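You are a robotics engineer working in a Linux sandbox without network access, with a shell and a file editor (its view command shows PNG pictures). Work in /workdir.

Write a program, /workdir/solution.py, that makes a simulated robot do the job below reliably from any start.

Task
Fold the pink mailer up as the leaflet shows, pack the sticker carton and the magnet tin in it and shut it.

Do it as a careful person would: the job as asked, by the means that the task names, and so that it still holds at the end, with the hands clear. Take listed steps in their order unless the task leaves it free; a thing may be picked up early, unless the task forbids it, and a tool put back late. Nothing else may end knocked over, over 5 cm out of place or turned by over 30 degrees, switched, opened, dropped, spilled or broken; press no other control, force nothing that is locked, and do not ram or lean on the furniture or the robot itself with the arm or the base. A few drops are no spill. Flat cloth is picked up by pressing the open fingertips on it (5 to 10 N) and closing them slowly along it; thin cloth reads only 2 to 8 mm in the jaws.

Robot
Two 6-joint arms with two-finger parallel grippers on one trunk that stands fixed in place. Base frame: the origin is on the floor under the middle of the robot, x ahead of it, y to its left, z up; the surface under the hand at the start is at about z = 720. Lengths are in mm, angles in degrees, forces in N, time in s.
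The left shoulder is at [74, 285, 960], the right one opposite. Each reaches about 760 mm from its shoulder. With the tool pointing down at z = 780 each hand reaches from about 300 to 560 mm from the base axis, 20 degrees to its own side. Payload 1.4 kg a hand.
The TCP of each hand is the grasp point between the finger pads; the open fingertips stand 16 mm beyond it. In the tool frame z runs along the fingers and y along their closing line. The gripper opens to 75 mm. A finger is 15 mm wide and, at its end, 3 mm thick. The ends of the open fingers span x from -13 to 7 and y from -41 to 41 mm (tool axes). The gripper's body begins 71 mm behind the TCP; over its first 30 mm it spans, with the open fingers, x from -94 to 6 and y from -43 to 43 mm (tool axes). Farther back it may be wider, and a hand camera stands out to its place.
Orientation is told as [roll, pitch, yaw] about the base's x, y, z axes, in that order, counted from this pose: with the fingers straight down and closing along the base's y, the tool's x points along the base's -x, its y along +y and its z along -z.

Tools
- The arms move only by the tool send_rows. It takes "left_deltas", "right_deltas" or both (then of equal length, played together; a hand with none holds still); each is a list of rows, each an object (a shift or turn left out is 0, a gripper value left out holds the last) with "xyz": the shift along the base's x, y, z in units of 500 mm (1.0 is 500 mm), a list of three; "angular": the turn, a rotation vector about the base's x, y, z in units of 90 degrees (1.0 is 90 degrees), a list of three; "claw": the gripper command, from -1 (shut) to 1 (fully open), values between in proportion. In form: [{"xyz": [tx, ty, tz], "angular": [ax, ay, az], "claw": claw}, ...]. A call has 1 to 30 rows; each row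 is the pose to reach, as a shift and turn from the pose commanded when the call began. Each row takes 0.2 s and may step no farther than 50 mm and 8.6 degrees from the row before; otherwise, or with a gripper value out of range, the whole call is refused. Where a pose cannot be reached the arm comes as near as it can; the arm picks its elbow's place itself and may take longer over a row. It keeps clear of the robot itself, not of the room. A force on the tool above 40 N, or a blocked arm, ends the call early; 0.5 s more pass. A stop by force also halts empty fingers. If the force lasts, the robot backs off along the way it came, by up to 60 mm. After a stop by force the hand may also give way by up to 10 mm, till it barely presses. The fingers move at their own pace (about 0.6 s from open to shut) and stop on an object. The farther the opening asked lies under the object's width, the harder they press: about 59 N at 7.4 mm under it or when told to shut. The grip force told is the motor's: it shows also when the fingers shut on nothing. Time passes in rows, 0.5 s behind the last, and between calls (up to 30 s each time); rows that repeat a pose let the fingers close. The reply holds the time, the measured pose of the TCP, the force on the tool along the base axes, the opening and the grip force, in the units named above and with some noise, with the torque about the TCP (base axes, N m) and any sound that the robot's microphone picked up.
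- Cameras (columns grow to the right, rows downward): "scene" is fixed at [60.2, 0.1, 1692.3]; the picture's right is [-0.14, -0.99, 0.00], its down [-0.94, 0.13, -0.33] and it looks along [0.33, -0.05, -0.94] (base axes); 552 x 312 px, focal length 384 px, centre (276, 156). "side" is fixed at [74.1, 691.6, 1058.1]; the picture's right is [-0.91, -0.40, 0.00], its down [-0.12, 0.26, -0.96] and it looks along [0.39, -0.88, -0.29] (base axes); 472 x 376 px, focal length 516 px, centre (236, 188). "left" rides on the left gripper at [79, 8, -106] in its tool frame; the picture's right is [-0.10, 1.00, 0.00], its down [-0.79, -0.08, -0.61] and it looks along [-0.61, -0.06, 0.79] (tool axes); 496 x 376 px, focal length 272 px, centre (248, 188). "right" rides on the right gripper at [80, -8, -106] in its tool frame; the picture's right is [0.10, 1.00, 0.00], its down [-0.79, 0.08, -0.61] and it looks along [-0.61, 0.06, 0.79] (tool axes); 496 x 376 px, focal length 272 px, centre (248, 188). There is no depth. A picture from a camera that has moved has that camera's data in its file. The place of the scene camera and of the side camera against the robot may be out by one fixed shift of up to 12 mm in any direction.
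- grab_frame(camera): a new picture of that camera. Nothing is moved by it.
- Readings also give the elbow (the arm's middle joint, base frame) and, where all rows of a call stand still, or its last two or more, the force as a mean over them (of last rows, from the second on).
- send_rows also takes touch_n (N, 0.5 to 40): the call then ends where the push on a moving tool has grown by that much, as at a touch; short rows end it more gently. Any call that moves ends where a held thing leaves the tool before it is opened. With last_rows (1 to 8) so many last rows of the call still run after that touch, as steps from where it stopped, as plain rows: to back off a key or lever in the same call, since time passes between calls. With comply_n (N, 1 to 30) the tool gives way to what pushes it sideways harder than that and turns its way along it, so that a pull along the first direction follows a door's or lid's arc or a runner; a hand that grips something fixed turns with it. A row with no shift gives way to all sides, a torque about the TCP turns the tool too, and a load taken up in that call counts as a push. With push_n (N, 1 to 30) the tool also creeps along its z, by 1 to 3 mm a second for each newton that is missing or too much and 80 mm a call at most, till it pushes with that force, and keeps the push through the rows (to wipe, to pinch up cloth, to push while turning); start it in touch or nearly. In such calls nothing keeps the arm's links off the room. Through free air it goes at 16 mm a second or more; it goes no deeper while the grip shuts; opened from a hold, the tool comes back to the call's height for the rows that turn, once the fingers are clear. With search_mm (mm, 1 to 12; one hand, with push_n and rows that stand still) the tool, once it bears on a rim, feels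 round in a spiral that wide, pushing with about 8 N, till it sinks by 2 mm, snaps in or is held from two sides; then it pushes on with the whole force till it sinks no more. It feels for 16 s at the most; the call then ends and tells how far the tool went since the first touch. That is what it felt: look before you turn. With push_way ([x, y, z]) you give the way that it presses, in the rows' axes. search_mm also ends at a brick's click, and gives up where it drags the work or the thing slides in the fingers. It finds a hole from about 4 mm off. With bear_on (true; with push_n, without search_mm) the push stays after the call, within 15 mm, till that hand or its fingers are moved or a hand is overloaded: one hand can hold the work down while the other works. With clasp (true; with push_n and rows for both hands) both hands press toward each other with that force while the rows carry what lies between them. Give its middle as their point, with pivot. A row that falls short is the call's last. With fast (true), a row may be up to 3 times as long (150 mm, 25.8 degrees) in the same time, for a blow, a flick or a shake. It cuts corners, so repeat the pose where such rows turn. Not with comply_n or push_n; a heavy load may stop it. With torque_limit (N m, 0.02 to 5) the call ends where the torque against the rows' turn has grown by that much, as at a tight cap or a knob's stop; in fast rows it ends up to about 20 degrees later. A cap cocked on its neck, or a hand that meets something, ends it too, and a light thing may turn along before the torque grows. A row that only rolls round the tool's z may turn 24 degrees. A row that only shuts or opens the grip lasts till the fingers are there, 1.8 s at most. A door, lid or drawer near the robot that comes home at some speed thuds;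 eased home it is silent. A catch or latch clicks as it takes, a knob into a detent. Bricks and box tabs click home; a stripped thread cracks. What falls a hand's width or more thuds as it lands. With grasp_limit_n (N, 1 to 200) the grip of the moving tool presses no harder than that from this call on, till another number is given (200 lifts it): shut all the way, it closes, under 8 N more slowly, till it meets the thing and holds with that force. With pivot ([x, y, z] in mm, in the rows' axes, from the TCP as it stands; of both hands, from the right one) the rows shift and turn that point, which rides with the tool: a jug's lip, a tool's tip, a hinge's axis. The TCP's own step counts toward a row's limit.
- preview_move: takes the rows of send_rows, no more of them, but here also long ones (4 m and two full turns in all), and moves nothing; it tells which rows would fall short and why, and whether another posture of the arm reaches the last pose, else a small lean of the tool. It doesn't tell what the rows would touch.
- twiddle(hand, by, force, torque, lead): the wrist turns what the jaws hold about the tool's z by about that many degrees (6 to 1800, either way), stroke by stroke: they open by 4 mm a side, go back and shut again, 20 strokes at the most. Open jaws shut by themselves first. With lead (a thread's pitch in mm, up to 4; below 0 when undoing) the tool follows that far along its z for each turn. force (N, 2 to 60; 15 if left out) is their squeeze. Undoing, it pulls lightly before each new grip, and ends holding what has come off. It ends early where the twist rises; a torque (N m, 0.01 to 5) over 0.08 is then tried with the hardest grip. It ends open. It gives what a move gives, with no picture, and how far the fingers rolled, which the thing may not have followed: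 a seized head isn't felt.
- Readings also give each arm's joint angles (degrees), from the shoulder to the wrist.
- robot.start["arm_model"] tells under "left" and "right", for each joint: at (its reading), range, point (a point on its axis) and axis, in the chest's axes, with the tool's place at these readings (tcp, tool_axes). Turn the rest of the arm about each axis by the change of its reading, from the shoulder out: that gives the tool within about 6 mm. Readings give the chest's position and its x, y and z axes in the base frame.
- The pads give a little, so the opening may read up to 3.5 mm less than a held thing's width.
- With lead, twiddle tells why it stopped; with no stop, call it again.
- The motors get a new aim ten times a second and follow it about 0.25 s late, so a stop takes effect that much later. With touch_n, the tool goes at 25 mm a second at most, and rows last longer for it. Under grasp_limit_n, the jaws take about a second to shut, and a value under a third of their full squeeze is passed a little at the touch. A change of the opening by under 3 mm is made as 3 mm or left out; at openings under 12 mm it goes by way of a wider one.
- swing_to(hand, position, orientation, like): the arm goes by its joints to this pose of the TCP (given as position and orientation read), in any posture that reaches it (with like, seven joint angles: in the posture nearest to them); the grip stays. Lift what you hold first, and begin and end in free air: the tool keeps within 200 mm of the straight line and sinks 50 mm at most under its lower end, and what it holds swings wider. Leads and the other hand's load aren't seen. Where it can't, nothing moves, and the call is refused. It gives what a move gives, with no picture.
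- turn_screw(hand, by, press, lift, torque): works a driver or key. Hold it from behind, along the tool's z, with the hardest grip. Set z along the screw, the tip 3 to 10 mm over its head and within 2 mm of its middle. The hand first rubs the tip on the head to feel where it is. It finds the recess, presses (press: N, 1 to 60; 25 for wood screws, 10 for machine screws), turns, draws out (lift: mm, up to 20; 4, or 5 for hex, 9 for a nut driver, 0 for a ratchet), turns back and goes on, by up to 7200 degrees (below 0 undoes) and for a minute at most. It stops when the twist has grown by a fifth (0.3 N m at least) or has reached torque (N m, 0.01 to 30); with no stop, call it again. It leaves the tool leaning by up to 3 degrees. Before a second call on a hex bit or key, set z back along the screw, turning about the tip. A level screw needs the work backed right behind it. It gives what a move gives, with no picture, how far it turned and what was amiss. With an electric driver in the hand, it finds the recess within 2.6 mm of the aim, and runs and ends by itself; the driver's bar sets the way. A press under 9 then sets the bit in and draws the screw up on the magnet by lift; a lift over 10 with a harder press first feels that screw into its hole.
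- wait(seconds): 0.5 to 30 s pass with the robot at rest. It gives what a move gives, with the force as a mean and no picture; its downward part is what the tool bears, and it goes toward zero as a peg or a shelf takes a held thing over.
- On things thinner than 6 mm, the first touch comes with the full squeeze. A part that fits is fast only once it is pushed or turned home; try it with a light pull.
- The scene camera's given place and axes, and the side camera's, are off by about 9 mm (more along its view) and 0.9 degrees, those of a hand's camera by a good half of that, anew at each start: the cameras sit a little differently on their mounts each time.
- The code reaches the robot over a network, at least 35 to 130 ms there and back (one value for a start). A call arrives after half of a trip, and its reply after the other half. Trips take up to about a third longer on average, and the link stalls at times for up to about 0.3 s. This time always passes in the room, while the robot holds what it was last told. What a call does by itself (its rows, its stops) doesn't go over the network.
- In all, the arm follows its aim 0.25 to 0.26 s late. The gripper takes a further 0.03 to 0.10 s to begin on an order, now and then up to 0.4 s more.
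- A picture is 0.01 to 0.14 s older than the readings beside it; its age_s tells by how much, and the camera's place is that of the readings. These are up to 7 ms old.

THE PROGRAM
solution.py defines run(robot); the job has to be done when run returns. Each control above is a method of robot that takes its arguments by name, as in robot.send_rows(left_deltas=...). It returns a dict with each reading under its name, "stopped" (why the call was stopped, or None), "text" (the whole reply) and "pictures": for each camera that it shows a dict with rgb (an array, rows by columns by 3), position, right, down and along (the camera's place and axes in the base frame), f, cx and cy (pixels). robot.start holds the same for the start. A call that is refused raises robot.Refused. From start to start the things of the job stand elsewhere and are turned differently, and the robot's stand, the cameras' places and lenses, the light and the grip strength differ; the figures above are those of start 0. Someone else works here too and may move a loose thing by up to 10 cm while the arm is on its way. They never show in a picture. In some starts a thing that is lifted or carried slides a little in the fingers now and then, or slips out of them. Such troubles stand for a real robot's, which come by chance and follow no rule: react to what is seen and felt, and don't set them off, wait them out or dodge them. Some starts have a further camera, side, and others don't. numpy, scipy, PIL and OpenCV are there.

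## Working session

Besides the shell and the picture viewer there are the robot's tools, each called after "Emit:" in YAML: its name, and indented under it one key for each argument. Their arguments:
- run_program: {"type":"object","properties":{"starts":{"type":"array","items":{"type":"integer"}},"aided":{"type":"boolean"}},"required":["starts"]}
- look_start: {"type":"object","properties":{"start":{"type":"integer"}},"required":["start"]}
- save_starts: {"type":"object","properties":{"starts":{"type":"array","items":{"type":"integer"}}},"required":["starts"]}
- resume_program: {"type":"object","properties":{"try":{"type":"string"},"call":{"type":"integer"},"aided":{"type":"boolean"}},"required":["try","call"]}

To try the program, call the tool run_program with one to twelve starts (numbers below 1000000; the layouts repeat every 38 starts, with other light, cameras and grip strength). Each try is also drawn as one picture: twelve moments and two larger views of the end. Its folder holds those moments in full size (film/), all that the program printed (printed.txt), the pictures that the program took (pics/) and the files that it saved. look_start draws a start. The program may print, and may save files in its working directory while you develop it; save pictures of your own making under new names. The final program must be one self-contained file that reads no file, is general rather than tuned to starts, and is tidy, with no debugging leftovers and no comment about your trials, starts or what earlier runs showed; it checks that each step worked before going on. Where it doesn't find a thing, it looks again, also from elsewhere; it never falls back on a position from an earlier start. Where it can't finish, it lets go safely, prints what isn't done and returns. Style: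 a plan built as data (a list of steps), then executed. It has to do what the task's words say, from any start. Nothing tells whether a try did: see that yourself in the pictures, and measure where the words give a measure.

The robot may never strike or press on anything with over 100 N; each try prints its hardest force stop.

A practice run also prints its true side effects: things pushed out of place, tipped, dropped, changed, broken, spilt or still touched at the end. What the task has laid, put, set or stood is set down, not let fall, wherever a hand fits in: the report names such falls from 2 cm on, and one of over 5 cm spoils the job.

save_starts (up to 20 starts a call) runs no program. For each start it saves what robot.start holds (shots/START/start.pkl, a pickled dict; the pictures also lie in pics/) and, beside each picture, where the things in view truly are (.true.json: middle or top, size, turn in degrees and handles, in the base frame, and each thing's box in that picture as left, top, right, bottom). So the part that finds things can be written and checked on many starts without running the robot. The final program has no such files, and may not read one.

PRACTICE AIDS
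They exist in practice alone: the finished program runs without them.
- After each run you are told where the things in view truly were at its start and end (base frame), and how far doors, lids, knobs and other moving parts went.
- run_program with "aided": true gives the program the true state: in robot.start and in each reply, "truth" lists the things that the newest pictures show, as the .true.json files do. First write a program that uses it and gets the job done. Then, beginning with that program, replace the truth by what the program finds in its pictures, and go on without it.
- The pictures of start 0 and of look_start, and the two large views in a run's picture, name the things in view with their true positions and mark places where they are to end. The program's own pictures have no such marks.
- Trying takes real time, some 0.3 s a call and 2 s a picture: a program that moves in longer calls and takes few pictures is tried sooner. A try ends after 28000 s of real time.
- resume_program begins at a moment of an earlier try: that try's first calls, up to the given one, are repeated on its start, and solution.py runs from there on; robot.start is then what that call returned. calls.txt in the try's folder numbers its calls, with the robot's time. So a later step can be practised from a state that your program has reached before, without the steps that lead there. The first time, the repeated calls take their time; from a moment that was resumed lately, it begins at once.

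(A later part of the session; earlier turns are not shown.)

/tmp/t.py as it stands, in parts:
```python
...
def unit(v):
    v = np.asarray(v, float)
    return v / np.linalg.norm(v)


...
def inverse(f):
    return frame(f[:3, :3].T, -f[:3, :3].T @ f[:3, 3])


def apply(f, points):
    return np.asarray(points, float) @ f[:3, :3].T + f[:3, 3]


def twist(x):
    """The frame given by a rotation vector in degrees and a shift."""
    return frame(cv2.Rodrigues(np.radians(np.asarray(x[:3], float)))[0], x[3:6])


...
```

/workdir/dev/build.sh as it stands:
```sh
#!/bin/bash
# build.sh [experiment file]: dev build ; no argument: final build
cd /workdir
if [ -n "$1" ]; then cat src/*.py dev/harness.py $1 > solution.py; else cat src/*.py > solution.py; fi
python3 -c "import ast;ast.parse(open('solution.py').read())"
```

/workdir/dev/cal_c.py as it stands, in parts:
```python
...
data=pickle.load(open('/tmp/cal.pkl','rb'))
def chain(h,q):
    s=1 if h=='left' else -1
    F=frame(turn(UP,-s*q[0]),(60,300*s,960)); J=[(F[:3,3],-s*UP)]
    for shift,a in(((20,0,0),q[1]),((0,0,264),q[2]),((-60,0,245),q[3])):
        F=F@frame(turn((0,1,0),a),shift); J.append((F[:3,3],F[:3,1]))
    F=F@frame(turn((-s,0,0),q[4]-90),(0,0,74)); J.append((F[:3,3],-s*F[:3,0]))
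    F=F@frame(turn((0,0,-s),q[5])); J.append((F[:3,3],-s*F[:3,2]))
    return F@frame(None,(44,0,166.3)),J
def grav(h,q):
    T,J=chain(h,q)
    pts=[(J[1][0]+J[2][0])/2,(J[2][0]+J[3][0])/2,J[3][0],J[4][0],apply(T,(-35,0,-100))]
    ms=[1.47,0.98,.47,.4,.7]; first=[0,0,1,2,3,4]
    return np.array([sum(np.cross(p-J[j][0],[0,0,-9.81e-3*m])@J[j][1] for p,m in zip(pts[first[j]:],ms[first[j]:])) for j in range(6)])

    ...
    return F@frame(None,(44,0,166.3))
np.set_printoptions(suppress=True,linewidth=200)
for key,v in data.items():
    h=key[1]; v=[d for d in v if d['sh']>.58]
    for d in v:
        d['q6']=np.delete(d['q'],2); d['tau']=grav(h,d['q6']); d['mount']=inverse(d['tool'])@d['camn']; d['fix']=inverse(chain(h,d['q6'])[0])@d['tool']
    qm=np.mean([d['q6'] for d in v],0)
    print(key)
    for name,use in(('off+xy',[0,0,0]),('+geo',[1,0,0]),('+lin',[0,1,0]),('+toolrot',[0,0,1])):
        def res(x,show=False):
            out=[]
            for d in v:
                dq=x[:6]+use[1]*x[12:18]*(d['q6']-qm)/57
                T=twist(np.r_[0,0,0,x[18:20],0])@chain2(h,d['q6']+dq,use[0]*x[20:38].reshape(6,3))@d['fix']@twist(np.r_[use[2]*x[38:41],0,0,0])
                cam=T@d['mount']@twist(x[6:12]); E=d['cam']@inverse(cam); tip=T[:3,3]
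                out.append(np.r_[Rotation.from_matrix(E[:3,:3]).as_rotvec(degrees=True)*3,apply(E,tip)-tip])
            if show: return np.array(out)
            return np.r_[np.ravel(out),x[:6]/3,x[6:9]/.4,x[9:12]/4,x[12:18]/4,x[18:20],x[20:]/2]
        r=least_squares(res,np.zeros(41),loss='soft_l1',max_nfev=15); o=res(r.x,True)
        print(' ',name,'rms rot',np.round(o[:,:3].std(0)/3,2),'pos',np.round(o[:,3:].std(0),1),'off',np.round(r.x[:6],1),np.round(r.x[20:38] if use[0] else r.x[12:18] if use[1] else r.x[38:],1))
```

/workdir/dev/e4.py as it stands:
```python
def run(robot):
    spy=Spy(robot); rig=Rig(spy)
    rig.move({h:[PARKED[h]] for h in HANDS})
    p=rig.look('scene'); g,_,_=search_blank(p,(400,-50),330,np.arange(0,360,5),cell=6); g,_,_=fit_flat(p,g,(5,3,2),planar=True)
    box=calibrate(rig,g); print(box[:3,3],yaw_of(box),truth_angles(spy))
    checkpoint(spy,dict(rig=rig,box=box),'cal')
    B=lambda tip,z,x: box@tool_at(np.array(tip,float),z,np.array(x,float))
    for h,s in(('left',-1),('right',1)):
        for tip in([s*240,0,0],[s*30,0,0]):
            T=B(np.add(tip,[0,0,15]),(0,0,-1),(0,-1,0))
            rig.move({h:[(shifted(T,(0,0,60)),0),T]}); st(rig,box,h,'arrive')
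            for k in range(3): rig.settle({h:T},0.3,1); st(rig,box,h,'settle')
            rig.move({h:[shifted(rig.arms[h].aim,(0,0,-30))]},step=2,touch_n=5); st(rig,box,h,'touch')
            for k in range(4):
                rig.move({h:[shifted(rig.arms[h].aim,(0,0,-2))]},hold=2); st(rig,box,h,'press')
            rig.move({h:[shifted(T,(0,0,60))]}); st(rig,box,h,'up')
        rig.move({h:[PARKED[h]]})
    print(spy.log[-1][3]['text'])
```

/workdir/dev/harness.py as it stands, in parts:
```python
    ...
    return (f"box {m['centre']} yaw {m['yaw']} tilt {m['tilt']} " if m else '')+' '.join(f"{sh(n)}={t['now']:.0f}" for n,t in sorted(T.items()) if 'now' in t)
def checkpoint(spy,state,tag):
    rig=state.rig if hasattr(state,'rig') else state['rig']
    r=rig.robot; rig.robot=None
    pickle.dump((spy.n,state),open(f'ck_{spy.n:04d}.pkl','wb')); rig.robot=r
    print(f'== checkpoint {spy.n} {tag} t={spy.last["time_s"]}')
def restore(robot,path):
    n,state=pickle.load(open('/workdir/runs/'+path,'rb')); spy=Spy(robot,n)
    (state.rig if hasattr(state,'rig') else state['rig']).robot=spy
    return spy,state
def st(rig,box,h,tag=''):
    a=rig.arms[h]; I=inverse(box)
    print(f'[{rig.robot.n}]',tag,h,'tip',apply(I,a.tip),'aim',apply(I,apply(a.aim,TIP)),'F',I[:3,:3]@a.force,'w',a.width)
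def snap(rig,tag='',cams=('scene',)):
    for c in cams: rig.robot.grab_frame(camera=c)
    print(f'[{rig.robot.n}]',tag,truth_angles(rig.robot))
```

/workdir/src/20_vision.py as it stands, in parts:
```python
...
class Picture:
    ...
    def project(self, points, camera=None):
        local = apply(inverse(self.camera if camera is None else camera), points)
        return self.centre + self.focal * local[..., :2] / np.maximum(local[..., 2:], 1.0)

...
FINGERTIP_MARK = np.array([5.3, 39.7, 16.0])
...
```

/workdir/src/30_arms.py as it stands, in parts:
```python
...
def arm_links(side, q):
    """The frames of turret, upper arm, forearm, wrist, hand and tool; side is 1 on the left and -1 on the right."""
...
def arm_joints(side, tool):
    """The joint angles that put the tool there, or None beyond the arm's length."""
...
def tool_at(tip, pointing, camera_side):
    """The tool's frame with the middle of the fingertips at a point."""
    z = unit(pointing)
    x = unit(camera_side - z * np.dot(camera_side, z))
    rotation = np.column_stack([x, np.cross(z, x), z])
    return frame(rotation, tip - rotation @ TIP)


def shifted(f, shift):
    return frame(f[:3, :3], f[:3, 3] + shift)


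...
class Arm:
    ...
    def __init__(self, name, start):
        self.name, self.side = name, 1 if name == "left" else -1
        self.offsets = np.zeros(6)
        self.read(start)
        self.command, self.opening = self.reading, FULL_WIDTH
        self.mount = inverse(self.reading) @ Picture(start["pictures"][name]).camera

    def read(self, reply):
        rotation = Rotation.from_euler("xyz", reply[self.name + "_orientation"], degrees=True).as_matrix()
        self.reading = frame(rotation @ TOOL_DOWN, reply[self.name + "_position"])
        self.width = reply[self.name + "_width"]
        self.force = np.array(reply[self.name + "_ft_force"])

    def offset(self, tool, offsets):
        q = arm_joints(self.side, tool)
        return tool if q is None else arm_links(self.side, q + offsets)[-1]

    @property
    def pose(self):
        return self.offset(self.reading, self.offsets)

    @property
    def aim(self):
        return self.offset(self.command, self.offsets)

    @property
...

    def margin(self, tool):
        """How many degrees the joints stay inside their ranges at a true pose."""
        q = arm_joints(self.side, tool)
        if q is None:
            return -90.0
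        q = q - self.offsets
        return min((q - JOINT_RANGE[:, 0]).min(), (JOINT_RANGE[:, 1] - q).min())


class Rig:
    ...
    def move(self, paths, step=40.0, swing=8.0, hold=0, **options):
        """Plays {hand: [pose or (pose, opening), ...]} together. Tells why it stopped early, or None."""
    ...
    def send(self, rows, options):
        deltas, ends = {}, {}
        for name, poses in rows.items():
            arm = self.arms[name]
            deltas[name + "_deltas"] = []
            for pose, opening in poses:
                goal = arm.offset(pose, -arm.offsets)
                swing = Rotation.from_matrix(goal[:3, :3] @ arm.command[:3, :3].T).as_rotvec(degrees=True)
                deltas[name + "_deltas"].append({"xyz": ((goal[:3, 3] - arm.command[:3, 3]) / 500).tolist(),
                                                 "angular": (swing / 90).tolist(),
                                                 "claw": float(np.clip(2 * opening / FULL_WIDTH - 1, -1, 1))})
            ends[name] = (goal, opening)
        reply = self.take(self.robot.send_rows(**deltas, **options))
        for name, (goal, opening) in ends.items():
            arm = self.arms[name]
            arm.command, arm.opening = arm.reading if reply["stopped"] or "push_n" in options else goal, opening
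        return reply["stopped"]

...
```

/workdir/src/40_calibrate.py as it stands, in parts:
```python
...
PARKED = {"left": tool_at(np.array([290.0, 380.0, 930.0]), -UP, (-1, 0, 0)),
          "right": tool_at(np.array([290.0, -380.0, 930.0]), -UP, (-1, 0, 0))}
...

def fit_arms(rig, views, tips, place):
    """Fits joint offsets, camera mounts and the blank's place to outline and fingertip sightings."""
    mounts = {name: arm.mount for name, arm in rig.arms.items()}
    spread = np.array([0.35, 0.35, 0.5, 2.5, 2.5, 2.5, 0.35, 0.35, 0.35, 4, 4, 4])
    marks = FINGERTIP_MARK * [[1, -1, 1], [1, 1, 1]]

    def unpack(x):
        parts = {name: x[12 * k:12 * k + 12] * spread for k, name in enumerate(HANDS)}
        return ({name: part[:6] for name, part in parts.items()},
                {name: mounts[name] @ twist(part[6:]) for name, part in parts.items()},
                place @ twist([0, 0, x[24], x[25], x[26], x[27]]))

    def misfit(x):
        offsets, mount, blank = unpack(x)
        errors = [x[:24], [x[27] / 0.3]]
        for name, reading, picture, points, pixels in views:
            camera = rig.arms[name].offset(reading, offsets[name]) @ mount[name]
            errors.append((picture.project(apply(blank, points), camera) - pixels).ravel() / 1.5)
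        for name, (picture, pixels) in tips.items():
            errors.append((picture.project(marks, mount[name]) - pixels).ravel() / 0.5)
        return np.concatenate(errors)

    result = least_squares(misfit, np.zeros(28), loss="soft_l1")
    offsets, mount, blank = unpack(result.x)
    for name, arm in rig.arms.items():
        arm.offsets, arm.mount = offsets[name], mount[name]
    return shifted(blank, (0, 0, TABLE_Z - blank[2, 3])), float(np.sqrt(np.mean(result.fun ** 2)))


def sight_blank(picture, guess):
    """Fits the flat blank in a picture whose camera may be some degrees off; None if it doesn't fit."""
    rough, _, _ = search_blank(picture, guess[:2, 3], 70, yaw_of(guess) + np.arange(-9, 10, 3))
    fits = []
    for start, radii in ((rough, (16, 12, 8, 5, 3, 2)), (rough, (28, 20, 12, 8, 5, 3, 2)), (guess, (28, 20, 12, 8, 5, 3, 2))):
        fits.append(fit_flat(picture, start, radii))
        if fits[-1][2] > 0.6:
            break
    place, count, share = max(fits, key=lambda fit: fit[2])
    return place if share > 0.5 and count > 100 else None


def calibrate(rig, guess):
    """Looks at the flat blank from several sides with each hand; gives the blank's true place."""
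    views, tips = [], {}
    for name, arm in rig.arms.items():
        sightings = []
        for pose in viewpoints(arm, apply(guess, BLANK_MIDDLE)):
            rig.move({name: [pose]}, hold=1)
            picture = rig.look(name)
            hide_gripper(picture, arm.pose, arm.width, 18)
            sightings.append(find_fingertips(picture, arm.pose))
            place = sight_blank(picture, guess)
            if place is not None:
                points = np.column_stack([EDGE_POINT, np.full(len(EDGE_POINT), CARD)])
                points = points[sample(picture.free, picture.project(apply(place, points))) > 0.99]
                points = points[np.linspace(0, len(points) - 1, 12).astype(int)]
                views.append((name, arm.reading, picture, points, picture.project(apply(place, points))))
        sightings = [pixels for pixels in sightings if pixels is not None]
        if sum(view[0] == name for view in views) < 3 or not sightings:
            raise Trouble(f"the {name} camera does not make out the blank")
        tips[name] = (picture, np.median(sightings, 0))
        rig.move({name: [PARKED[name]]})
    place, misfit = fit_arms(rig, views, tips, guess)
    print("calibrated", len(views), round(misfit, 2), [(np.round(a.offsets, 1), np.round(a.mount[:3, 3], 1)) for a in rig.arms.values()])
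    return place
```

```bash
cd /workdir; python3 - <<'E'
s=open('dev/cal_b.py').read()
s=s[:s.index('for key,v in data.items()')]
s+='''
np.set_printoptions(suppress=True,linewidth=200)
TIPS={(24,'left'):[166.3,166.5,310.6,154.2],(24,'right'):[173.5,153.5,320.5,165.2],(4,'left'):[171.1,170.2,319.1,156.],(4,'right'):[171.6,160.8,322.9,172.8]}
marks=np.array([[5.3,-39.7,16],[5.3,39.7,16]])
def pr(cam,P):
    l=apply(inverse(cam),P); return np.array([247.5,187.5])+272.2*l[:,:2]/l[:,2:]
for key,v in data.items():
    h=key[1]; v=[d for d in v if d['sh']>.58]
    for d in v:
        d['q6']=np.delete(d['q'],2); d['tau']=grav(h,d['q6']); d['mount']=inverse(d['tool'])@d['camn']; d['fix']=inverse(chain(h,d['q6'])[0])@d['tool']
    print(key)
    for name,use in(('none',[0,0,0]),('base',[1,0,0]),('tool',[0,1,0]),('base+tool',[1,1,0]),('base+tool+sag',[1,1,1])):
        def res(x,show=False):
            out=[]
            for d in v:
                dq=x[:6]+use[2]*x[18:24]*d['tau']/[1,10,5,.5,.3,1]
                T=twist(np.r_[0,0,0,use[0]*x[12:15]])@chain(h,d['q6']+dq)[0]@d['fix']@twist(np.r_[0,0,0,use[1]*x[15:18]])
                cam=T@d['mount']@twist(x[6:12]); E=d['cam']@inverse(cam); tip=T[:3,3]
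                out.append(np.r_[np.degrees(cv2.Rodrigues(E[:3,:3])[0].ravel())*3,apply(E,tip)-tip])
            if show: return np.array(out)
            return np.r_[np.ravel(out),x[:6]/[.5,.5,.5,3,3,3],x[6:9]/.4,x[9:12]/4,x[12:18]/10,x[18:]/.5,3*(pr(v[0]['mount']@twist(x[6:12]),marks).ravel()-TIPS[key])]
        r=least_squares(res,np.zeros(24),max_nfev=15); o=res(r.x,True)
        print(' ',name,round(r.cost),'rot',np.round(o[:,:3].std(0)/3,2),'pos',np.round(o[:,3:].std(0),1),'off',np.round(r.x[:6],1),'mnt',np.round(r.x[6:12],1),'base',np.round(r.x[12:15],1),'tool',np.round(r.x[15:18],1),np.round(r.x[19:23],1) if use[2] else '')
'''
open('dev/cal_c.py','w').write(s)
E
cat src/10_geometry.py dev/cal_c.py > /tmp/t.py; time python3 /tmp/t.py
```

```text
(24, 'left')
  none 287 rot [0.46 0.35 0.21] pos [2.2 3.  1.5] off [-1.2  2.1 -2.8  4.4  1.2  1.6] mnt [-0.4 -0.3  0.3  5.7 -2.5 -5. ] base [0. 0. 0.] tool [0. 0. 0.] 
  base 75 rot [0.23 0.18 0.21] pos [1.2 1.5 0.9] off [0.  0.4 0.6 3.1 1.  2.3] mnt [-0.8  0.1  0.1  4.6 -3.6 -6.3] base [16.4  1.2  0.5] tool [0. 0. 0.] 
  tool 272 rot [0.47 0.38 0.22] pos [2.2 2.9 1.4] off [-1.3  1.9 -2.8  4.7  1.2  1.3] mnt [-0.4 -0.2  0.   5.6 -2.4 -6.6] base [-0.  0.  0.] tool [-0.9 -1.4  3.3] 
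  base+tool 73 rot [0.23 0.18 0.21] pos [1.2 1.5 0.9] off [0.  0.4 0.6 3.1 1.  2.3] mnt [-0.8  0.1  0.1  4.6 -3.4 -6.7] base [16.4  1.5  1.9] tool [0.  0.1 1.7] 
  base+tool+sag 59 rot [0.27 0.14 0.21] pos [1.  1.2 0.7] off [-0.  -0.4 -0.   3.5  1.   2.2] mnt [-0.8  0.1  0.1  4.6 -3.6 -6.8] base [16.   1.3  0.4] tool [-0.   0.1  2.8] [0.5 0.4 0.5 0. ]
(24, 'right')
  none 56 rot [0.14 0.17 0.15] pos [0.8 1.3 0.6] off [ 0.8  0.3 -0.1 -0.   2.9  2.3] mnt [-0.5  0.3  0.1 -1.  -1.5 -4. ] base [0. 0. 0.] tool [0. 0. 0.] 
  base 44 rot [0.13 0.17 0.15] pos [0.7 1.  0.6] off [ 0.6  0.   0.4 -0.2  2.9  2.2] mnt [-0.5  0.4  0.1 -1.1 -1.5 -4.2] base [1.5 2.4 0.4] tool [0. 0. 0.] 
  tool 45 rot [0.12 0.17 0.15] pos [0.9 1.1 0.6] off [ 0.7  0.1 -0.1  0.   2.9  2.1] mnt [-0.4  0.2  0.2 -0.8 -1.1 -3.8] base [-0. -0. -0.] tool [1.1 0.6 1. ] 
  base+tool 37 rot [0.12 0.16 0.15] pos [0.8 0.9 0.5] off [ 0.6  0.1  0.4 -0.3  2.9  2. ] mnt [-0.4  0.3  0.2 -1.1 -1.2 -3.8] base [1.1 1.9 1.5] tool [1.  0.6 0.6] 
  base+tool+sag 31 rot [0.12 0.12 0.15] pos [0.7 0.9 0.5] off [ 0.6 -0.3  0.1 -0.3  2.9  2.1] mnt [-0.4  0.3  0.2 -1.1 -1.1 -3.8] base [1.  1.8 1.2] tool [0.8 0.4 1.5] [0.3 0.4 0.3 0. ]
(4, 'left')
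  none 49 rot [0.13 0.1  0.16] pos [0.7 1.3 0.8] off [-0.  -0.   0.5 -0.1  0.6  3.7] mnt [-0.1 -0.3  0.7  2.3 -3.1 -2.4] base [0. 0. 0.] tool [0. 0. 0.] 
  base 46 rot [0.13 0.11 0.16] pos [0.7 1.2 0.7] off [-0.1  0.3  0.2 -0.2  0.6  3.7] mnt [-0.1 -0.3  0.7  2.3 -3.1 -2. ] base [-1.7  0.2  1.2] tool [0. 0. 0.] 
  tool 46 rot [0.13 0.1  0.16] pos [0.7 1.3 0.7] off [-0.   0.1  0.5 -0.3  0.6  3.6] mnt [-0.1 -0.3  0.6  2.2 -3.2 -2.4] base [ 0. -0. -0.] tool [-0.4 -0.8 -1. ] 
  base+tool 44 rot [0.13 0.11 0.16] pos [0.7 1.2 0.7] off [-0.2  0.2  0.3 -0.3  0.6  3.5] mnt [-0.1 -0.3  0.6  2.2 -3.1 -2.4] base [-1.6  0.1  1.1] tool [-0.4 -0.6  0.1] 
  base+tool+sag 41 rot [0.13 0.11 0.16] pos [0.7 1.1 0.6] off [-0.2 -0.2 -0.1 -0.4  0.6  3.5] mnt [-0.1 -0.3  0.6  2.3 -3.1 -2.4] base [-1.2 -0.7 -0.3] tool [-0.5 -0.6 -0.1] [0.2 0.5 0.2 0.1]
(4, 'right')
  none 81 rot [0.18 0.15 0.15] pos [1.  1.4 1. ] off [ 0.1  0.6 -0.9  1.3  0.8 -0.7] mnt [ 0.2 -0.  -0.2  0.  -5.5  1. ] base [0. 0. 0.] tool [0. 0. 0.] 
  base 46 rot [0.18 0.14 0.14] pos [0.6 1.1 0.9] off [ 0.3 -0.   0.3  0.9  0.8 -0.7] mnt [ 0.1 -0.1 -0.1  0.2 -5.6  0.5] base [ 4.7 -0.2 -0.1] tool [0. 0. 0.] 
  tool 64 rot [0.19 0.15 0.15] pos [1.1 1.2 0.9] off [ 0.   0.3 -0.8  1.4  0.7 -1.1] mnt [ 0.2 -0.2  0.1  0.3 -5.4 -0.4] base [-0. -0.  0.] tool [-0.8  1.2  3. ] 
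  base+tool 40 rot [0.19 0.14 0.14] pos [0.6 1.  0.8] off [ 0.3 -0.   0.2  1.   0.8 -0.9] mnt [ 0.1 -0.2  0.   0.3 -5.6 -0.5] base [ 4.3 -0.3  0.1] tool [-0.9  0.7  1.4] 
  base+tool+sag 37 rot [0.19 0.12 0.14] pos [0.5 1.  0.8] off [ 0.3 -0.1 -0.1  0.9  0.8 -1. ] mnt [ 0.1 -0.2  0.   0.4 -5.7 -0.5] base [ 3.9 -0.4  0.4] tool [-0.8  0.6  2.1] [0.1 0.2 0.2 0. ]
real	0m18.704s
user	0m18.726s
sys	0m0.070s
```

```bash
cd /workdir; python3 - <<'E'
s=open('src/30_arms.py').read()
s=s.replace("""        self.offsets = np.zeros(6)
""","""        self.offsets, self.shift = np.zeros(6), np.zeros(3)
""")
s=s.replace('''    def offset(self, tool, offsets):
        q = arm_joints(self.side, tool)
        return tool if q is None else arm_links(self.side, q + offsets)[-1]

    @property
    def pose(self):
        return self.offset(self.reading, self.offsets)

    @property
    def aim(self):
        return self.offset(self.command, self.offsets)
''','''    def as_true(self, tool):
        q = arm_joints(self.side, tool)
        return tool if q is None else shifted(arm_links(self.side, q + self.offsets)[-1], self.shift)

    def joints_for(self, pose):
        q = arm_joints(self.side, shifted(pose, -self.shift))
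        return None if q is None else q - self.offsets

    @property
    def pose(self):
        return self.as_true(self.reading)

    @property
    def aim(self):
        return self.as_true(self.command)
''')
s=s.replace('''    def margin(self, tool):
        """How many degrees the joints stay inside their ranges at a true pose."""
        q = arm_joints(self.side, tool)
        if q is None:
            return -90.0
        q = q - self.offsets
        return min(''','''    def margin(self, pose):
        """How many degrees the joints stay inside their ranges at a true pose."""
        q = self.joints_for(pose)
        return -90.0 if q is None else min(''')
s=s.replace("goal = arm.offset(pose, -arm.offsets)","goal = arm_links(arm.side, arm.joints_for(pose))[-1]")
open('src/30_arms.py','w').write(s)
s=open('src/40_calibrate.py').read()
a=s.index('def fit_arms'); b=s.index('def sight_blank')
s=s[:a]+'''def fit_arms(rig, views, tips, place):
    """Fits joint offsets, camera mounts and the blank's place to outline and fingertip sightings."""
    mounts = {name: arm.mount for name, arm in rig.arms.items()}
    spread = np.array([0.35, 0.35, 0.4, 2.5, 2.5, 2.5, 0.35, 0.35, 0.35, 4, 4, 4, 4, 4, 2.5])
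    marks = FINGERTIP_MARK * [[1, -1, 1], [1, 1, 1]]

    def adopt(x):
        for k, (name, arm) in enumerate(rig.arms.items()):
            part = x[15 * k:15 * k + 15] * spread
            arm.offsets, arm.mount, arm.shift = part[:6], mounts[name] @ twist(part[6:12]), np.zeros(3)
            usual = shifted(PARKED[name], (30, -180 * arm.side, 0))
            arm.shift = part[12:] - (arm.as_true(usual) - usual)[:3, 3]
        return place @ twist([0, 0, x[30], x[31], x[32], 0])

    def misfit(x):
        blank = adopt(x)
        errors = [x[:30]]
        for name, reading, picture, points, pixels in views:
            camera = rig.arms[name].as_true(reading) @ rig.arms[name].mount
            errors.append((picture.project(apply(blank, points), camera) - pixels).ravel() / 1.5)
        for name, (picture, pixels) in tips.items():
            errors.append((picture.project(marks, rig.arms[name].mount) - pixels).ravel() / 0.5)
        return np.concatenate(errors)

    result = least_squares(misfit, least_squares(misfit, np.zeros(33)).x, loss="soft_l1")
    return adopt(result.x), float(np.sqrt(np.mean(result.fun ** 2)))


'''+s[b:]
s=s.replace("np.round(a.mount[:3, 3], 1))","np.round(a.mount[:3, 3], 1), np.round(a.shift, 1))")
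open('src/40_calibrate.py','w').write(s)
s=open('dev/harness.py').read()
s=s.replace("def checkpoint(spy,state,tag):\n","def _reg():\n    import sys,types\n    m=types.ModuleType('<run_path>'); m.__dict__.update(globals()); sys.modules['<run_path>']=m\ndef checkpoint(spy,state,tag):\n    _reg()\n").replace("def restore(robot,path):\n","def restore(robot,path):\n    _reg()\n")
open('dev/harness.py','w').write(s)
E
dev/build.sh dev/e4.py
```

```text
(no output)
```

Emit:
run_program:
  starts: [24]
  aided: true

```text
start 24: the program ran to its end; ended at 97 s after 66 calls; force stops 0; side effects: none; picture: runs/007_start24/film.png
truly, at the start (base frame, mm): pink mailer middle [320.0, -9.0, 721.0], turned -87.0 degrees; sticker carton middle [391.0, 304.0, 728.0], turned 54.0 degrees; pink mailer inside top [324.0, -9.0, 723.0], turned -87.0 degrees; magnet tin middle [417.0, -287.0, 728.0], turned 41.0 degrees; pink mailer left outer wall middle [314.0, 114.0, 721.0], turned to -0.0 degrees (shut 90.0, open 0.0); pink mailer left wall top middle [312.0, 147.0, 721.0], turned to 0.0 degrees (shut 90.0, open 0.0); pink mailer left inner wall middle [310.0, 179.0, 721.0], turned to 0.0 degrees (shut 90.0, open 0.0); pink mailer left back ear middle [399.0, 110.0, 721.0], turned to 0.0 degrees (shut 90.0, open 0.0); pink mailer left front ear middle [230.0, 101.0, 721.0], turned to -0.0 degrees (shut 90.0, open 0.0); pink mailer back wall middle [406.0, -5.0, 721.0], turned to -0.0 degrees (shut 90.0, open 0.0); pink mailer front wall middle [235.0, -14.0, 721.0], turned to 0.0 degrees (shut 90.0, open 0.0); pink mailer left lid wing middle [486.0, 103.0, 721.0], turned to 0.0 degrees (shut 90.0, open 0.0); pink mailer lid middle [490.0,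 0.0, 721.0], turned to -0.0 degrees (shut 90.0, open 0.0); pink mailer right outer wall middle [327.0, -132.0, 721.0], turned to -0.0 degrees (shut 90.0, open 0.0); pink mailer right back ear middle [411.0, -119.0, 721.0], turned to 0.0 degrees (shut 90.0, open 0.0); pink mailer right front ear middle [242.0, -128.0, 721.0], turned to -0.0 degrees (shut 90.0, open 0.0)
truly, at the end (base frame, mm): pink mailer middle [320.0, -9.0, 721.0], turned -87.0 degrees; sticker carton middle [391.0, 304.0, 728.0], turned 54.0 degrees; pink mailer inside top [324.0, -9.0, 723.0], turned -87.0 degrees; magnet tin middle [417.0, -287.0, 728.0], turned 41.0 degrees; pink mailer right inner wall middle [330.0, -197.0, 721.0], turned to -0.0 degrees (shut 90.0, open 0.0); pink mailer left inner wall middle [310.0, 179.0, 721.0], turned to 0.0 degrees (shut 90.0, open 0.0); pink mailer right wall top middle [328.0, -165.0, 722.0], turned to -0.0 degrees (shut 90.0, open 0.0); pink mailer left wall top middle [312.0, 147.0, 721.0], turned to -0.0 degrees (shut 90.0, open 0.0); pink mailer right outer wall middle [327.0, -132.0, 722.0], turned to 0.0 degrees (shut 90.0, open 0.0); pink mailer right front ear middle [242.0, -128.0, 722.0], turned to -0.0 degrees (shut 90.0, open 0.0); pink mailer left outer wall middle [314.0, 114.0, 721.0], turned to -0.0 degrees (shut 90.0, open 0.0); pink mailer right back ear middle [411.0, -119.0, 722.0], turned to 0.0 degrees (shut 90.0, open 0.0); pink mailer left front ear middle [230.0, 101.0, 722.0], turned to -0.0 degrees (shut 90.0, open 0.0); pink mailer left back ear middle [399.0, 110.0, 721.0], turned to 0.0 degrees (shut 90.0, open 0.0); pink mailer right lid wing middle [497.0, -104.0, 721.0], turned to 0.0 degrees (shut 90.0, open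 0.0); pink mailer left lid wing middle [486.0, 103.0, 721.0], turned to 0.0 degrees (shut 90.0, open 0.0)
truly, parts that move: pink mailer left outer wall turns from 90 (shut) to 0 (open) degrees: -0 at the start, -0 to -0 on the way, -0 at the end; pink mailer left wall top turns from 90 (shut) to 0 (open) degrees: 0 at the start, 0 to 0 on the way, -0 at the end; pink mailer left inner wall turns from 90 (shut) to 0 (open) degrees: 0 at the start, 0 to 0 on the way, 0 at the end; pink mailer left back ear turns from 90 (shut) to 0 (open) degrees: 0 at the start, 0 to 0 on the way, 0 at the end; pink mailer left front ear turns from 90 (shut) to 0 (open) degrees: -0 at the start, -0 to -0 on the way, -0 at the end; pink mailer back wall turns from 90 (shut) to 0 (open) degrees: -0 at the start, -0 to -0 on the way, -0 at the end; pink mailer front wall turns from 90 (shut) to 0 (open) degrees: 0 at the start, 0 to 0 on the way, 0 at the end; pink mailer left lid wing turns from 90 (shut) to 0 (open) degrees: 0 at the start, 0 to 0 on the way, 0 at the end
238.4  -1.3  13.9] F [-0.2 -1.1  1.2] w 0.0
   [50] stopped: stopped in row 10 (right hand): the force on the tool changed by as much as was asked; the commanded pose now lies on the row's line, as far along as the tool got
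[50] touch right tip [239.8   0.7   0.2] aim [239.8   0.7   0.2] F [ 0.4 -0.   0.8] w 0.0
[51] press right tip [239.6   0.8   0.1] aim [239.8   0.7  -1.8] F [-0.4 -0.4  1.8] w 0.0
[52] press right tip [239.6   0.8   0. ] aim [239.8   0.7  -3.8] F [0.4 0.4 3.8] w 0.0
[53] press right tip [239.6   0.8  -0.1] aim [239.8   0.7  -5.8] F [0.8 0.1 5.8] w 0.0
[54] press right tip [239.6   0.8  -0.3] aim [239.8   0.7  -7.8] F [ 0.3 -1.   6.6] w 0.0
[55] up right tip [240.2  -2.   72.8] aim [240.   0.  75.] F [-0.3  0.6 -1.8] w 0.0
[56] arrive right tip [28.9  0.4 16.6] aim [30.  0. 15.] F [-0.3  1.1  1.5] w 0.0
[57] settle right tip [29.3  0.  15.7] aim [30.9 -0.4 13.4] F [ 0.1 -0.8 -0.7] w 0.0
[58] settle right tip [29.9 -0.1 14.7] aim [31.5 -0.4 12.7] F [-0.3  0.3  0.9] w 0.0
[59] settle right tip [30.  -0.5 15. ] aim [31.4 -0.2 12.9] F [-0.4 -0.7 -0.6] w 0.0
   [60] stopped: stopped in row 9 (right hand): the force on the tool changed by as much as was asked; the commanded pose now lies on the row's line, as far along as the tool got
[60] touch right tip [29.9 -1.2  3.5] aim [29.9 -1.2  3.5] F [-1.4  0.7  0.7] w 0.0
[61] press right tip [29.5 -0.   3.1] aim [29.9 -1.2  1.5] F [-0.  -0.9  1. ] w 0.0
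[62] press right tip [29.5 -0.   2.8] aim [29.9 -1.2 -0.5] F [ 1.  -0.2  1.6] w 0.0
[63] press right tip [29.3 -0.2  2.8] aim [29.9 -1.2 -2.5] F [ 1.  -1.5  3.8] w 0.0
[64] press right tip [29.5 -0.   2.6] aim [29.9 -1.2 -4.5] F [ 1.1 -1.1  4.6] w 0.0
[65] up right tip [31.3  0.5 72.2] aim [30.  0. 75.] F [-1.6  1.8 -1.5] w 0.0
time_s: 96.9
left_position: [292.1, 388.5, 948.3]
left_orientation: [0.9, -4.3, -1.9]
left_ft_force: [0.0, -0.6, -0.5]
left_torque: [0.06, 0.0, 0.02]
left_width: 0.0
left_grip_force: 39.1
left_joint angles: [-17.8, 0.2, 0.0, 111.0, 64.4, 89.4, -19.6]
left_elbow: [80.0, 305.9, 1224.0]
right_position: [296.8, -378.4, 945.7]
right_orientation: [2.2, -1.2, 1.9]
right_ft_force: [0.5, 0.2, -1.5]
right_torque: [-0.02, -0.04, -0.02]
right_width: 0.0
right_grip_force: 39.5
right_joint angles: [-16.7, 4.3, 0.0, 107.8, 67.5, 87.6, -18.6]
right_elbow: [98.2, -310.8, 1222.9]
right joints allow a turn about the tool's z of: [140.0, -100.0]
chest position: [-0.0, -0.1, 960.1]
chest axes: [[1.0, 0.0, 0.0], [0.0, 1.0, 0.0], [0.0, 0.0, 1.0]]
```

```bash
cd /workdir; head -30 runs/007_start24/printed.txt | cut -c1-330
```

```text
calibrated 10 0.52 [(array([0.1, 0. , 1.6, 2.4, 0.7, 2. ]), array([  84.5,   12.5, -109.3]), array([17.4, -1.9,  2. ])), (array([ 0.1, -0.1,  1.1, -0.9,  2.8,  1.9]), array([  82. ,   -8.9, -108.4]), array([-2.3,  2.3,  3.1]))]
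[318.6 -11.7 720. ] -87.28207352843073 box [320.0, -9.0, 721.0] yaw -87.0 tilt 0 lbe=0 lfe=-0 liw=0 llw=0 low=-0 lwt=0 rbe=0 rfe=-0 riw=0 rlw=0 row=-0 rwt=0
== checkpoint 24 cal t=36.9
[25] arrive left tip [-240.1    3.3   16.7] aim [-240.   -0.   15.] F [-0.4  0.8  1.9] w 0.0
[26] settle left tip [-240.8   -2.4   14.6] aim [-239.9   -3.1   13.3] F [-1.1  0.6 -1. ] w 0.0
[27] settle left tip [-240.3   -2.1   14.5] aim [-239.1   -0.7   13.7] F [-0.1 -0.8  0.8] w 0.0
[28] settle left tip [-239.8    1.6   14.4] aim [-238.8    1.4   14.2] F [-0.4 -1.8  1.8] w 0.0
   [29] stopped: stopped in row 10 (left hand): the force on the tool changed by as much as was asked; the commanded pose now lies on the row's line, as far along as the tool got
[29] touch left tip [-238.6    2.1    0.5] aim [-238.6    2.1    0.5] F [ 0.5  2.3 -1.8] w 0.0
[30] press left tip [-238.5    2.2   -0.4] aim [-238.6    2.1   -1.5] F [0.3 0.4 1.7] w 0.0
[31] press left tip [-238.5    2.2   -0.6] aim [-238.6    2.1   -3.5] F [-1.2  0.1  4.8] w 0.0
[32] press left tip [-238.5    2.2   -0.9] aim [-238.6    2.1   -5.5] F [-1.1 -0.1  5.4] w 0.0
[33] press left tip [-238.5    2.2   -0.9] aim [-238.6    2.1   -7.5] F [-1.  -1.4  7.2] w 0.0
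[34] up left tip [-241.1   -2.3   72.5] aim [-240.    0.   75.] F [ 0.5  1.  -1.9] w 0.0
[35] arrive left tip [-29.    1.5  17.3] aim [-30.   0.  15.] F [ 1.1 -0.2  2.2] w 0.0
[36] settle left tip [-29.3  -1.6  15. ] aim [-31.   -1.5  12.7] F [0.5 0.5 0.3] w 0.0
[37] settle left tip [-31.3  -1.3  13.2] aim [-31.6   0.1  12.7] F [-1.4 -0.8  1. ] w 0.0
[38] settle left tip [-29.7   0.1  14.4] aim [-30.4   1.4  14.5] F [ 0.2 -1.4  0.6] w 0.0
   [39] stopped: stopped in row 9 (left hand): the force on the tool changed by as much as was asked; the commanded pose now lies on the row's line, as far along as the tool got
[39] touch left tip [-29.1   0.1   3.5] aim [-29.1   0.1   3.5] F [-0.3 -0.4 -0.2] w 0.0
[40] press left tip [-28.7   1.2   3.1] aim [-29.1   0.1   1.5] F [0.1 0.4 1.4] w 0.0
[41] press left tip [-28.8   1.3   2.8] aim [-29.1   0.1  -0.5] F [-0.7 -1.1  2.3] w 0.0
[42] press left tip [-28.7   1.3   2.6] aim [-29.1   0.1  -2.5] F [-0.1 -0.9  3. ] w 0.0
[43] press left tip [-28.5   1.1   2.5] aim [-29.1   0.1  -4.5] F [-0.4  0.2  3.7] w 0.0
[44] up left tip [-29.9  -0.5  71. ] aim [-30.   0.  75.] F [ 3.   3.3 -0.9] w 0.0
[46] arrive right tip [241.7   2.8  16.4] aim [240.   0.  15.] F [0.7 0.6 1.1] w 0.0
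[47] settle right tip [240.5  -0.2  15.3] aim [238.5  -2.5  13.6] F [0.6 1.8 0.3] w 0.0
[48] settle right tip [240.1  -0.6  14.3] aim [238.3  -2.1  13.3] F [ 1.1 -2.1  1.1] w 0.0
[49] settle right tip [240.3  -0.4  14.7] aim [238.4  -1.3  13.9] F [-0.2 -1.1  1.2] w 0.0
   [50] stopped: stopped in row 10 (right hand): the force on the tool changed by as much as was asked; the commanded pose now lies on the row's line, as far along as the tool got
```

```bash
cd /workdir
cat > dev/e5.py <<'E'
def run(robot):
    spy,S=restore(robot,'007_start24/ck_0024.pkl'); rig,box=S['rig'],S['box']
    B=lambda tip,z,x: box@tool_at(np.array(tip,float),z,np.array(x,float))
    H=B((20,0,2),(-.4,0,-1),(0,-1,0))
    rig.move({'right':[(shifted(H,(0,0,80)),0),shifted(H,(0,0,10))]}); rig.move({'right':[shifted(H,(0,0,-14))]},step=8); st(rig,box,'right')
    L=lambda x,z,t=.45: B((x,0,z),(t,0,-1),(0,-1,0))
    cams=('side',)
    rig.move({'left':[(L(-230,80),0),L(-230,10)]}); rig.move({'left':[L(-230,-3)]},step=6); st(rig,box,'left')
    rig.move({'left':[L(-212,-3)]},step=4); st(rig,box,'left'); snap(rig,'push',cams)
    rig.move({'left':[L(-212,15)]},step=4); st(rig,box,'left'); snap(rig,'lift',cams)
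    rig.move({'left':[L(-190,20)]},step=6); st(rig,box,'left'); snap(rig,'under',cams)
    rig.move({'left':[L(-240,20)]},step=8); snap(rig,'back',cams)
    rig.move({'left':[L(-230,-3),L(-212,-3),L(-212,15),L(-170,15)]},step=5); snap(rig,'again',cams)
    for a in (45,70,90,110):
        r=45; P=lambda a: L(-93-r*np.cos(np.radians(a))-4,r*np.sin(np.radians(a)),1.0)
        rig.move({'left':[P(a-20),P(a)]},step=8); st(rig,box,'left'); snap(rig,f'to {a}',cams)
        rig.move({'left':[P(a-20),P(20)]},step=8); snap(rig,f'released',cams)
    spy.wait(seconds=10); snap(rig,'wait',cams)
E
dev/build.sh dev/e5.py
```

```text
(no output)
```

Emit:
resume_program:
  try: "007_start24"
  call: 24
  aided: true

```text
start 24: the program ran to its end; ended at 85 s after 32 calls; force stops 0; side effects: order box is still touched; picture: runs/008_start24/film.png
truly, at the start (base frame, mm): pink mailer middle [320.0, -9.0, 721.0], turned -87.0 degrees; sticker carton middle [391.0, 304.0, 728.0], turned 54.0 degrees; pink mailer inside top [324.0, -9.0, 723.0], turned -87.0 degrees; magnet tin middle [417.0, -287.0, 728.0], turned 41.0 degrees; pink mailer left outer wall middle [314.0, 114.0, 721.0], turned to -0.0 degrees (shut 90.0, open 0.0); pink mailer left wall top middle [312.0, 147.0, 721.0], turned to 0.0 degrees (shut 90.0, open 0.0); pink mailer left inner wall middle [310.0, 179.0, 721.0], turned to 0.0 degrees (shut 90.0, open 0.0); pink mailer left back ear middle [399.0, 110.0, 721.0], turned to 0.0 degrees (shut 90.0, open 0.0); pink mailer left front ear middle [230.0, 101.0, 721.0], turned to -0.0 degrees (shut 90.0, open 0.0); pink mailer back wall middle [406.0, -5.0, 721.0], turned to -0.0 degrees (shut 90.0, open 0.0); pink mailer front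 wall middle [235.0, -14.0, 721.0], turned to 0.0 degrees (shut 90.0, open 0.0); pink mailer left lid wing middle [486.0, 103.0, 721.0], turned to 0.0 degrees (shut 90.0, open 0.0); pink mailer lid middle [490.0, 0.0, 721.0], turned to -0.0 degrees (shut 90.0, open 0.0); pink mailer right outer wall middle [327.0, -132.0, 721.0], turned to -0.0 degrees (shut 90.0, open 0.0); pink mailer right back ear middle [411.0, -119.0, 721.0], turned to 0.0 degrees (shut 90.0, open 0.0); pink mailer right front ear middle [242.0, -128.0, 721.0], turned to -0.0 degrees (shut 90.0, open 0.0)
truly, at the end (base frame, mm): pink mailer middle [320.0, -7.0, 721.0], turned -87.0 degrees; sticker carton middle [391.0, 304.0, 728.0], turned 54.0 degrees; pink mailer inside top [324.0, -7.0, 723.0], turned -87.0 degrees; magnet tin middle [417.0, -287.0, 728.0], turned 41.0 degrees; pink mailer left wall top middle [312.0, 148.0, 722.0], turned to -0.0 degrees (shut 90.0, open 0.0); pink mailer left outer wall middle [314.0, 115.0, 722.0], turned to 0.0 degrees (shut 90.0, open 0.0); pink mailer left inner wall middle [311.0, 181.0, 722.0], turned to -0.0 degrees (shut 90.0, open 0.0); pink mailer back wall middle [406.0, -3.0, 721.0], turned to 0.0 degrees (shut 90.0, open 0.0); pink mailer left back ear middle [399.0, 112.0, 722.0], turned to 0.0 degrees (shut 90.0, open 0.0); pink mailer front wall middle [235.0, -12.0, 722.0], turned to 0.0 degrees (shut 90.0, open 0.0); pink mailer left front ear middle [230.0, 103.0, 722.0], turned to 0.0 degrees (shut 90.0, open 0.0); pink mailer right outer wall middle [327.0, -130.0, 722.0], turned to 0.0 degrees (shut 90.0, open 0.0); pink mailer right back ear middle [411.0, -118.0, 722.0], turned to 0.0 degrees (shut 90.0, open 0.0); pink mailer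 right front ear middle [242.0, -126.0, 722.0], turned to 0.0 degrees (shut 90.0, open 0.0); pink mailer right wall top middle [329.0, -163.0, 722.0], turned to -0.0 degrees (shut 90.0, open 0.0); pink mailer right inner wall middle [330.0, -195.0, 722.0], turned to -0.0 degrees (shut 90.0, open 0.0)
truly, parts that move: pink mailer left outer wall turns from 90 (shut) to 0 (open) degrees: -0 at the start, -0 to -0 on the way, 0 at the end; pink mailer left wall top turns from 90 (shut) to 0 (open) degrees: 0 at the start, 0 to 0 on the way, -0 at the end; pink mailer left inner wall turns from 90 (shut) to 0 (open) degrees: 0 at the start, 0 to 0 on the way, -0 at the end; pink mailer left back ear turns from 90 (shut) to 0 (open) degrees: 0 at the start, 0 to 0 on the way, 0 at the end; pink mailer left front ear turns from 90 (shut) to 0 (open) degrees: -0 at the start, -0 to -0 on the way, 0 at the end; pink mailer back wall turns from 90 (shut) to 0 (open) degrees: -0 at the start, -0 to -0 on the way, 0 at the end; pink mailer front wall turns from 90 (shut) to 0 (open) degrees: 0 at the start, 0 to 0 on the way, 0 at the end; pink mailer left lid wing turns from 90 (shut) to 0 (open) degrees: 0 at the start, 0 to 0 on the way, 0 at the end
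.2 -4.6 10. ] w 0.0
[28]  left tip [-231.3   -0.9    0.5] aim [-230.   -0.   -3.] F [-1.3 -1.5  5.5] w 0.0
[29]  left tip [-222.    -0.6    0.8] aim [-212.   -0.   -3.] F [-5.9  0.5  6.4] w 0.0
[30] push box [320.0, -8.0, 721.0] yaw -87.0 tilt 0 bw=-0 fw=0 lbe=0 lfe=0 liw=-0 low=0 lwt=-0 rbe=0 rfe=0 riw=-0 row=0 rwt=-0
[31]  left tip [-215.9   -0.4   11.4] aim [-212.   -0.   15.] F [-0.3  0.8 -2.4] w 0.0
[32] lift box [320.0, -8.0, 721.0] yaw -87.0 tilt 0 bw=0 fw=0 lbe=0 lfe=0 liw=0 low=0 lwt=-0 rbe=0 rfe=0 riw=-0 row=0 rwt=-0
[33]  left tip [-192.2   -2.9   18.1] aim [-190.    0.   20.] F [ 0.1 -0.   1.8] w 0.0
[34] under box [320.0, -8.0, 721.0] yaw -87.0 tilt 0 bw=0 fw=0 lbe=0 lfe=0 liw=-0 low=0 lwt=-0 rbe=0 rfe=0 riw=-0 row=0 rwt=-0
[36] back box [320.0, -8.0, 721.0] yaw -87.0 tilt 0 bw=0 fw=0 lbe=0 lfe=0 liw=-0 low=0 lwt=-0 rbe=0 rfe=0 riw=-0 row=0 rwt=-0
[38] again box [320.0, -8.0, 721.0] yaw -87.0 tilt 0 bw=0 fw=0 lbe=0 lfe=0 liw=-0 low=0 lwt=-0 rbe=0 rfe=0 riw=-0 row=0 rwt=-0
[39]  left tip [-129.6    0.4   30. ] aim [-128.8    0.    31.8] F [ 0.1  1.1 -0.6] w 0.0
[40] to 45 box [320.0, -8.0, 721.0] yaw -87.0 tilt 0 bw=0 fw=0 lbe=0 lfe=0 liw=-0 low=0 lwt=-0 rbe=0 rfe=0 riw=-0 row=0 rwt=-0
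[42] released box [320.0, -8.0, 721.0] yaw -87.0 tilt 0 bw=0 fw=0 lbe=0 lfe=0 liw=-0 low=0 lwt=-0 rbe=0 rfe=0 riw=-0 row=0 rwt=-0
[43]  left tip [-112.7   -2.1   40.8] aim [-112.4   -0.    42.3] F [-0.4  0.4 -2.7] w 0.0
[44] to 70 box [320.0, -8.0, 721.0] yaw -87.0 tilt 0 bw=0 fw=0 lbe=0 lfe=0 liw=-0 low=0 lwt=-0 rbe=0 rfe=0 riw=-0 row=0 rwt=-0
[46] released box [320.0, -8.0, 721.0] yaw -87.0 tilt 0 bw=0 fw=0 lbe=0 lfe=0 liw=-0 low=0 lwt=-0 rbe=0 rfe=0 riw=-0 row=0 rwt=-0
[47]  left tip [-98.   -1.3  43.3] aim [-97.  -0.  45.] F [-0.1 -1.3 -0.5] w 0.0
[48] to 90 box [320.0, -7.0, 721.0] yaw -87.0 tilt 0 bw=0 fw=0 lbe=0 lfe=0 liw=-0 low=0 lwt=-0 rbe=0 rfe=0 riw=-0 row=0 rwt=-0
[50] released box [320.0, -7.0, 721.0] yaw -87.0 tilt 0 bw=0 fw=0 lbe=0 lfe=0 liw=-0 low=0 lwt=-0 rbe=0 rfe=0 riw=-0 row=0 rwt=-0
[51]  left tip [-82.5  -1.1  43.7] aim [-81.6   0.   42.3] F [-1.  -3.5  1.9] w 0.0
[52] to 110 box [320.0, -7.0, 721.0] yaw -87.0 tilt 0 bw=0 fw=0 lbe=0 lfe=0 liw=-0 low=0 lwt=-0 rbe=0 rfe=0 riw=-0 row=0 rwt=-0
[54] released box [320.0, -7.0, 721.0] yaw -87.0 tilt 0 bw=0 fw=0 lbe=0 lfe=0 liw=-0 low=0 lwt=-0 rbe=0 rfe=0 riw=-0 row=0 rwt=-0
[56] wait box [320.0, -7.0, 721.0] yaw -87.0 tilt 0 bw=0 fw=0 lbe=0 lfe=0 liw=-0 low=0 lwt=-0 rbe=0 rfe=0 riw=-0 row=0 rwt=-0
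```

```bash
cd /workdir; cat > dev/e5.py <<'E'
def run(robot):
    spy,S=restore(robot,'007_start24/ck_0024.pkl'); rig,box=S['rig'],S['box']
    B=lambda tip,z,x: box@tool_at(np.array(tip,float),z,np.array(x,float))
    H=B((40,0,2),(-.1,0,-1),(0,-1,0))
    rig.move({'right':[(shifted(H,(0,0,80)),0),shifted(H,(0,0,10))]}); rig.move({'right':[shifted(H,(0,0,-18))]},step=8); st(rig,box,'right')
    def ang():
        spy.grab_frame(camera='left'); T={t['name']:t for t in spy.truth}
        print('     ',T['pink mailer']['centre'],[(T[n]['now']) for n in('pink mailer left outer wall','pink mailer left wall top','pink mailer left inner wall') if n in T])
    for name,t,xs,w in(('vert closed',0,(0,-1,0),0),('tilt12 single',.2,(0,-1,0),30),('neg tilt',-.15,(0,-1,0),0),('x side',0,(1,0,0),0),('x side tilt',.2,(1,0,0),0)):
        off=(w/2+3 if xs[0]==0 else 6.5)
        L=lambda x,z: shifted(B((x,0,z),(t,0,-1),xs),box[:3,:3]@(-off*unit((1,0,t))))
        print(name)
        try:
            if w: L=lambda x,z: shifted(B((x,0,z),(t,0,-1),xs),box[:3,:3]@((w/2)*unit((1,0,t))))
            rig.move({'left':[(L(-226,50),w),L(-226,10)]}); rig.move({'left':[L(-226,-2)]},step=6); st(rig,box,'left')
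            rig.move({'left':[L(-209,-1)]},step=4); st(rig,box,'left'); ang()
            rig.move({'left':[L(-209,12)]},step=3); st(rig,box,'left'); ang()
            rig.move({'left':[L(-205,30)]},step=4); st(rig,box,'left'); ang()
            rig.move({'left':[L(-240,50)]},step=15)
        except Trouble as e: print(e)
E
dev/build.sh dev/e5.py
```

```text
(no output)
```

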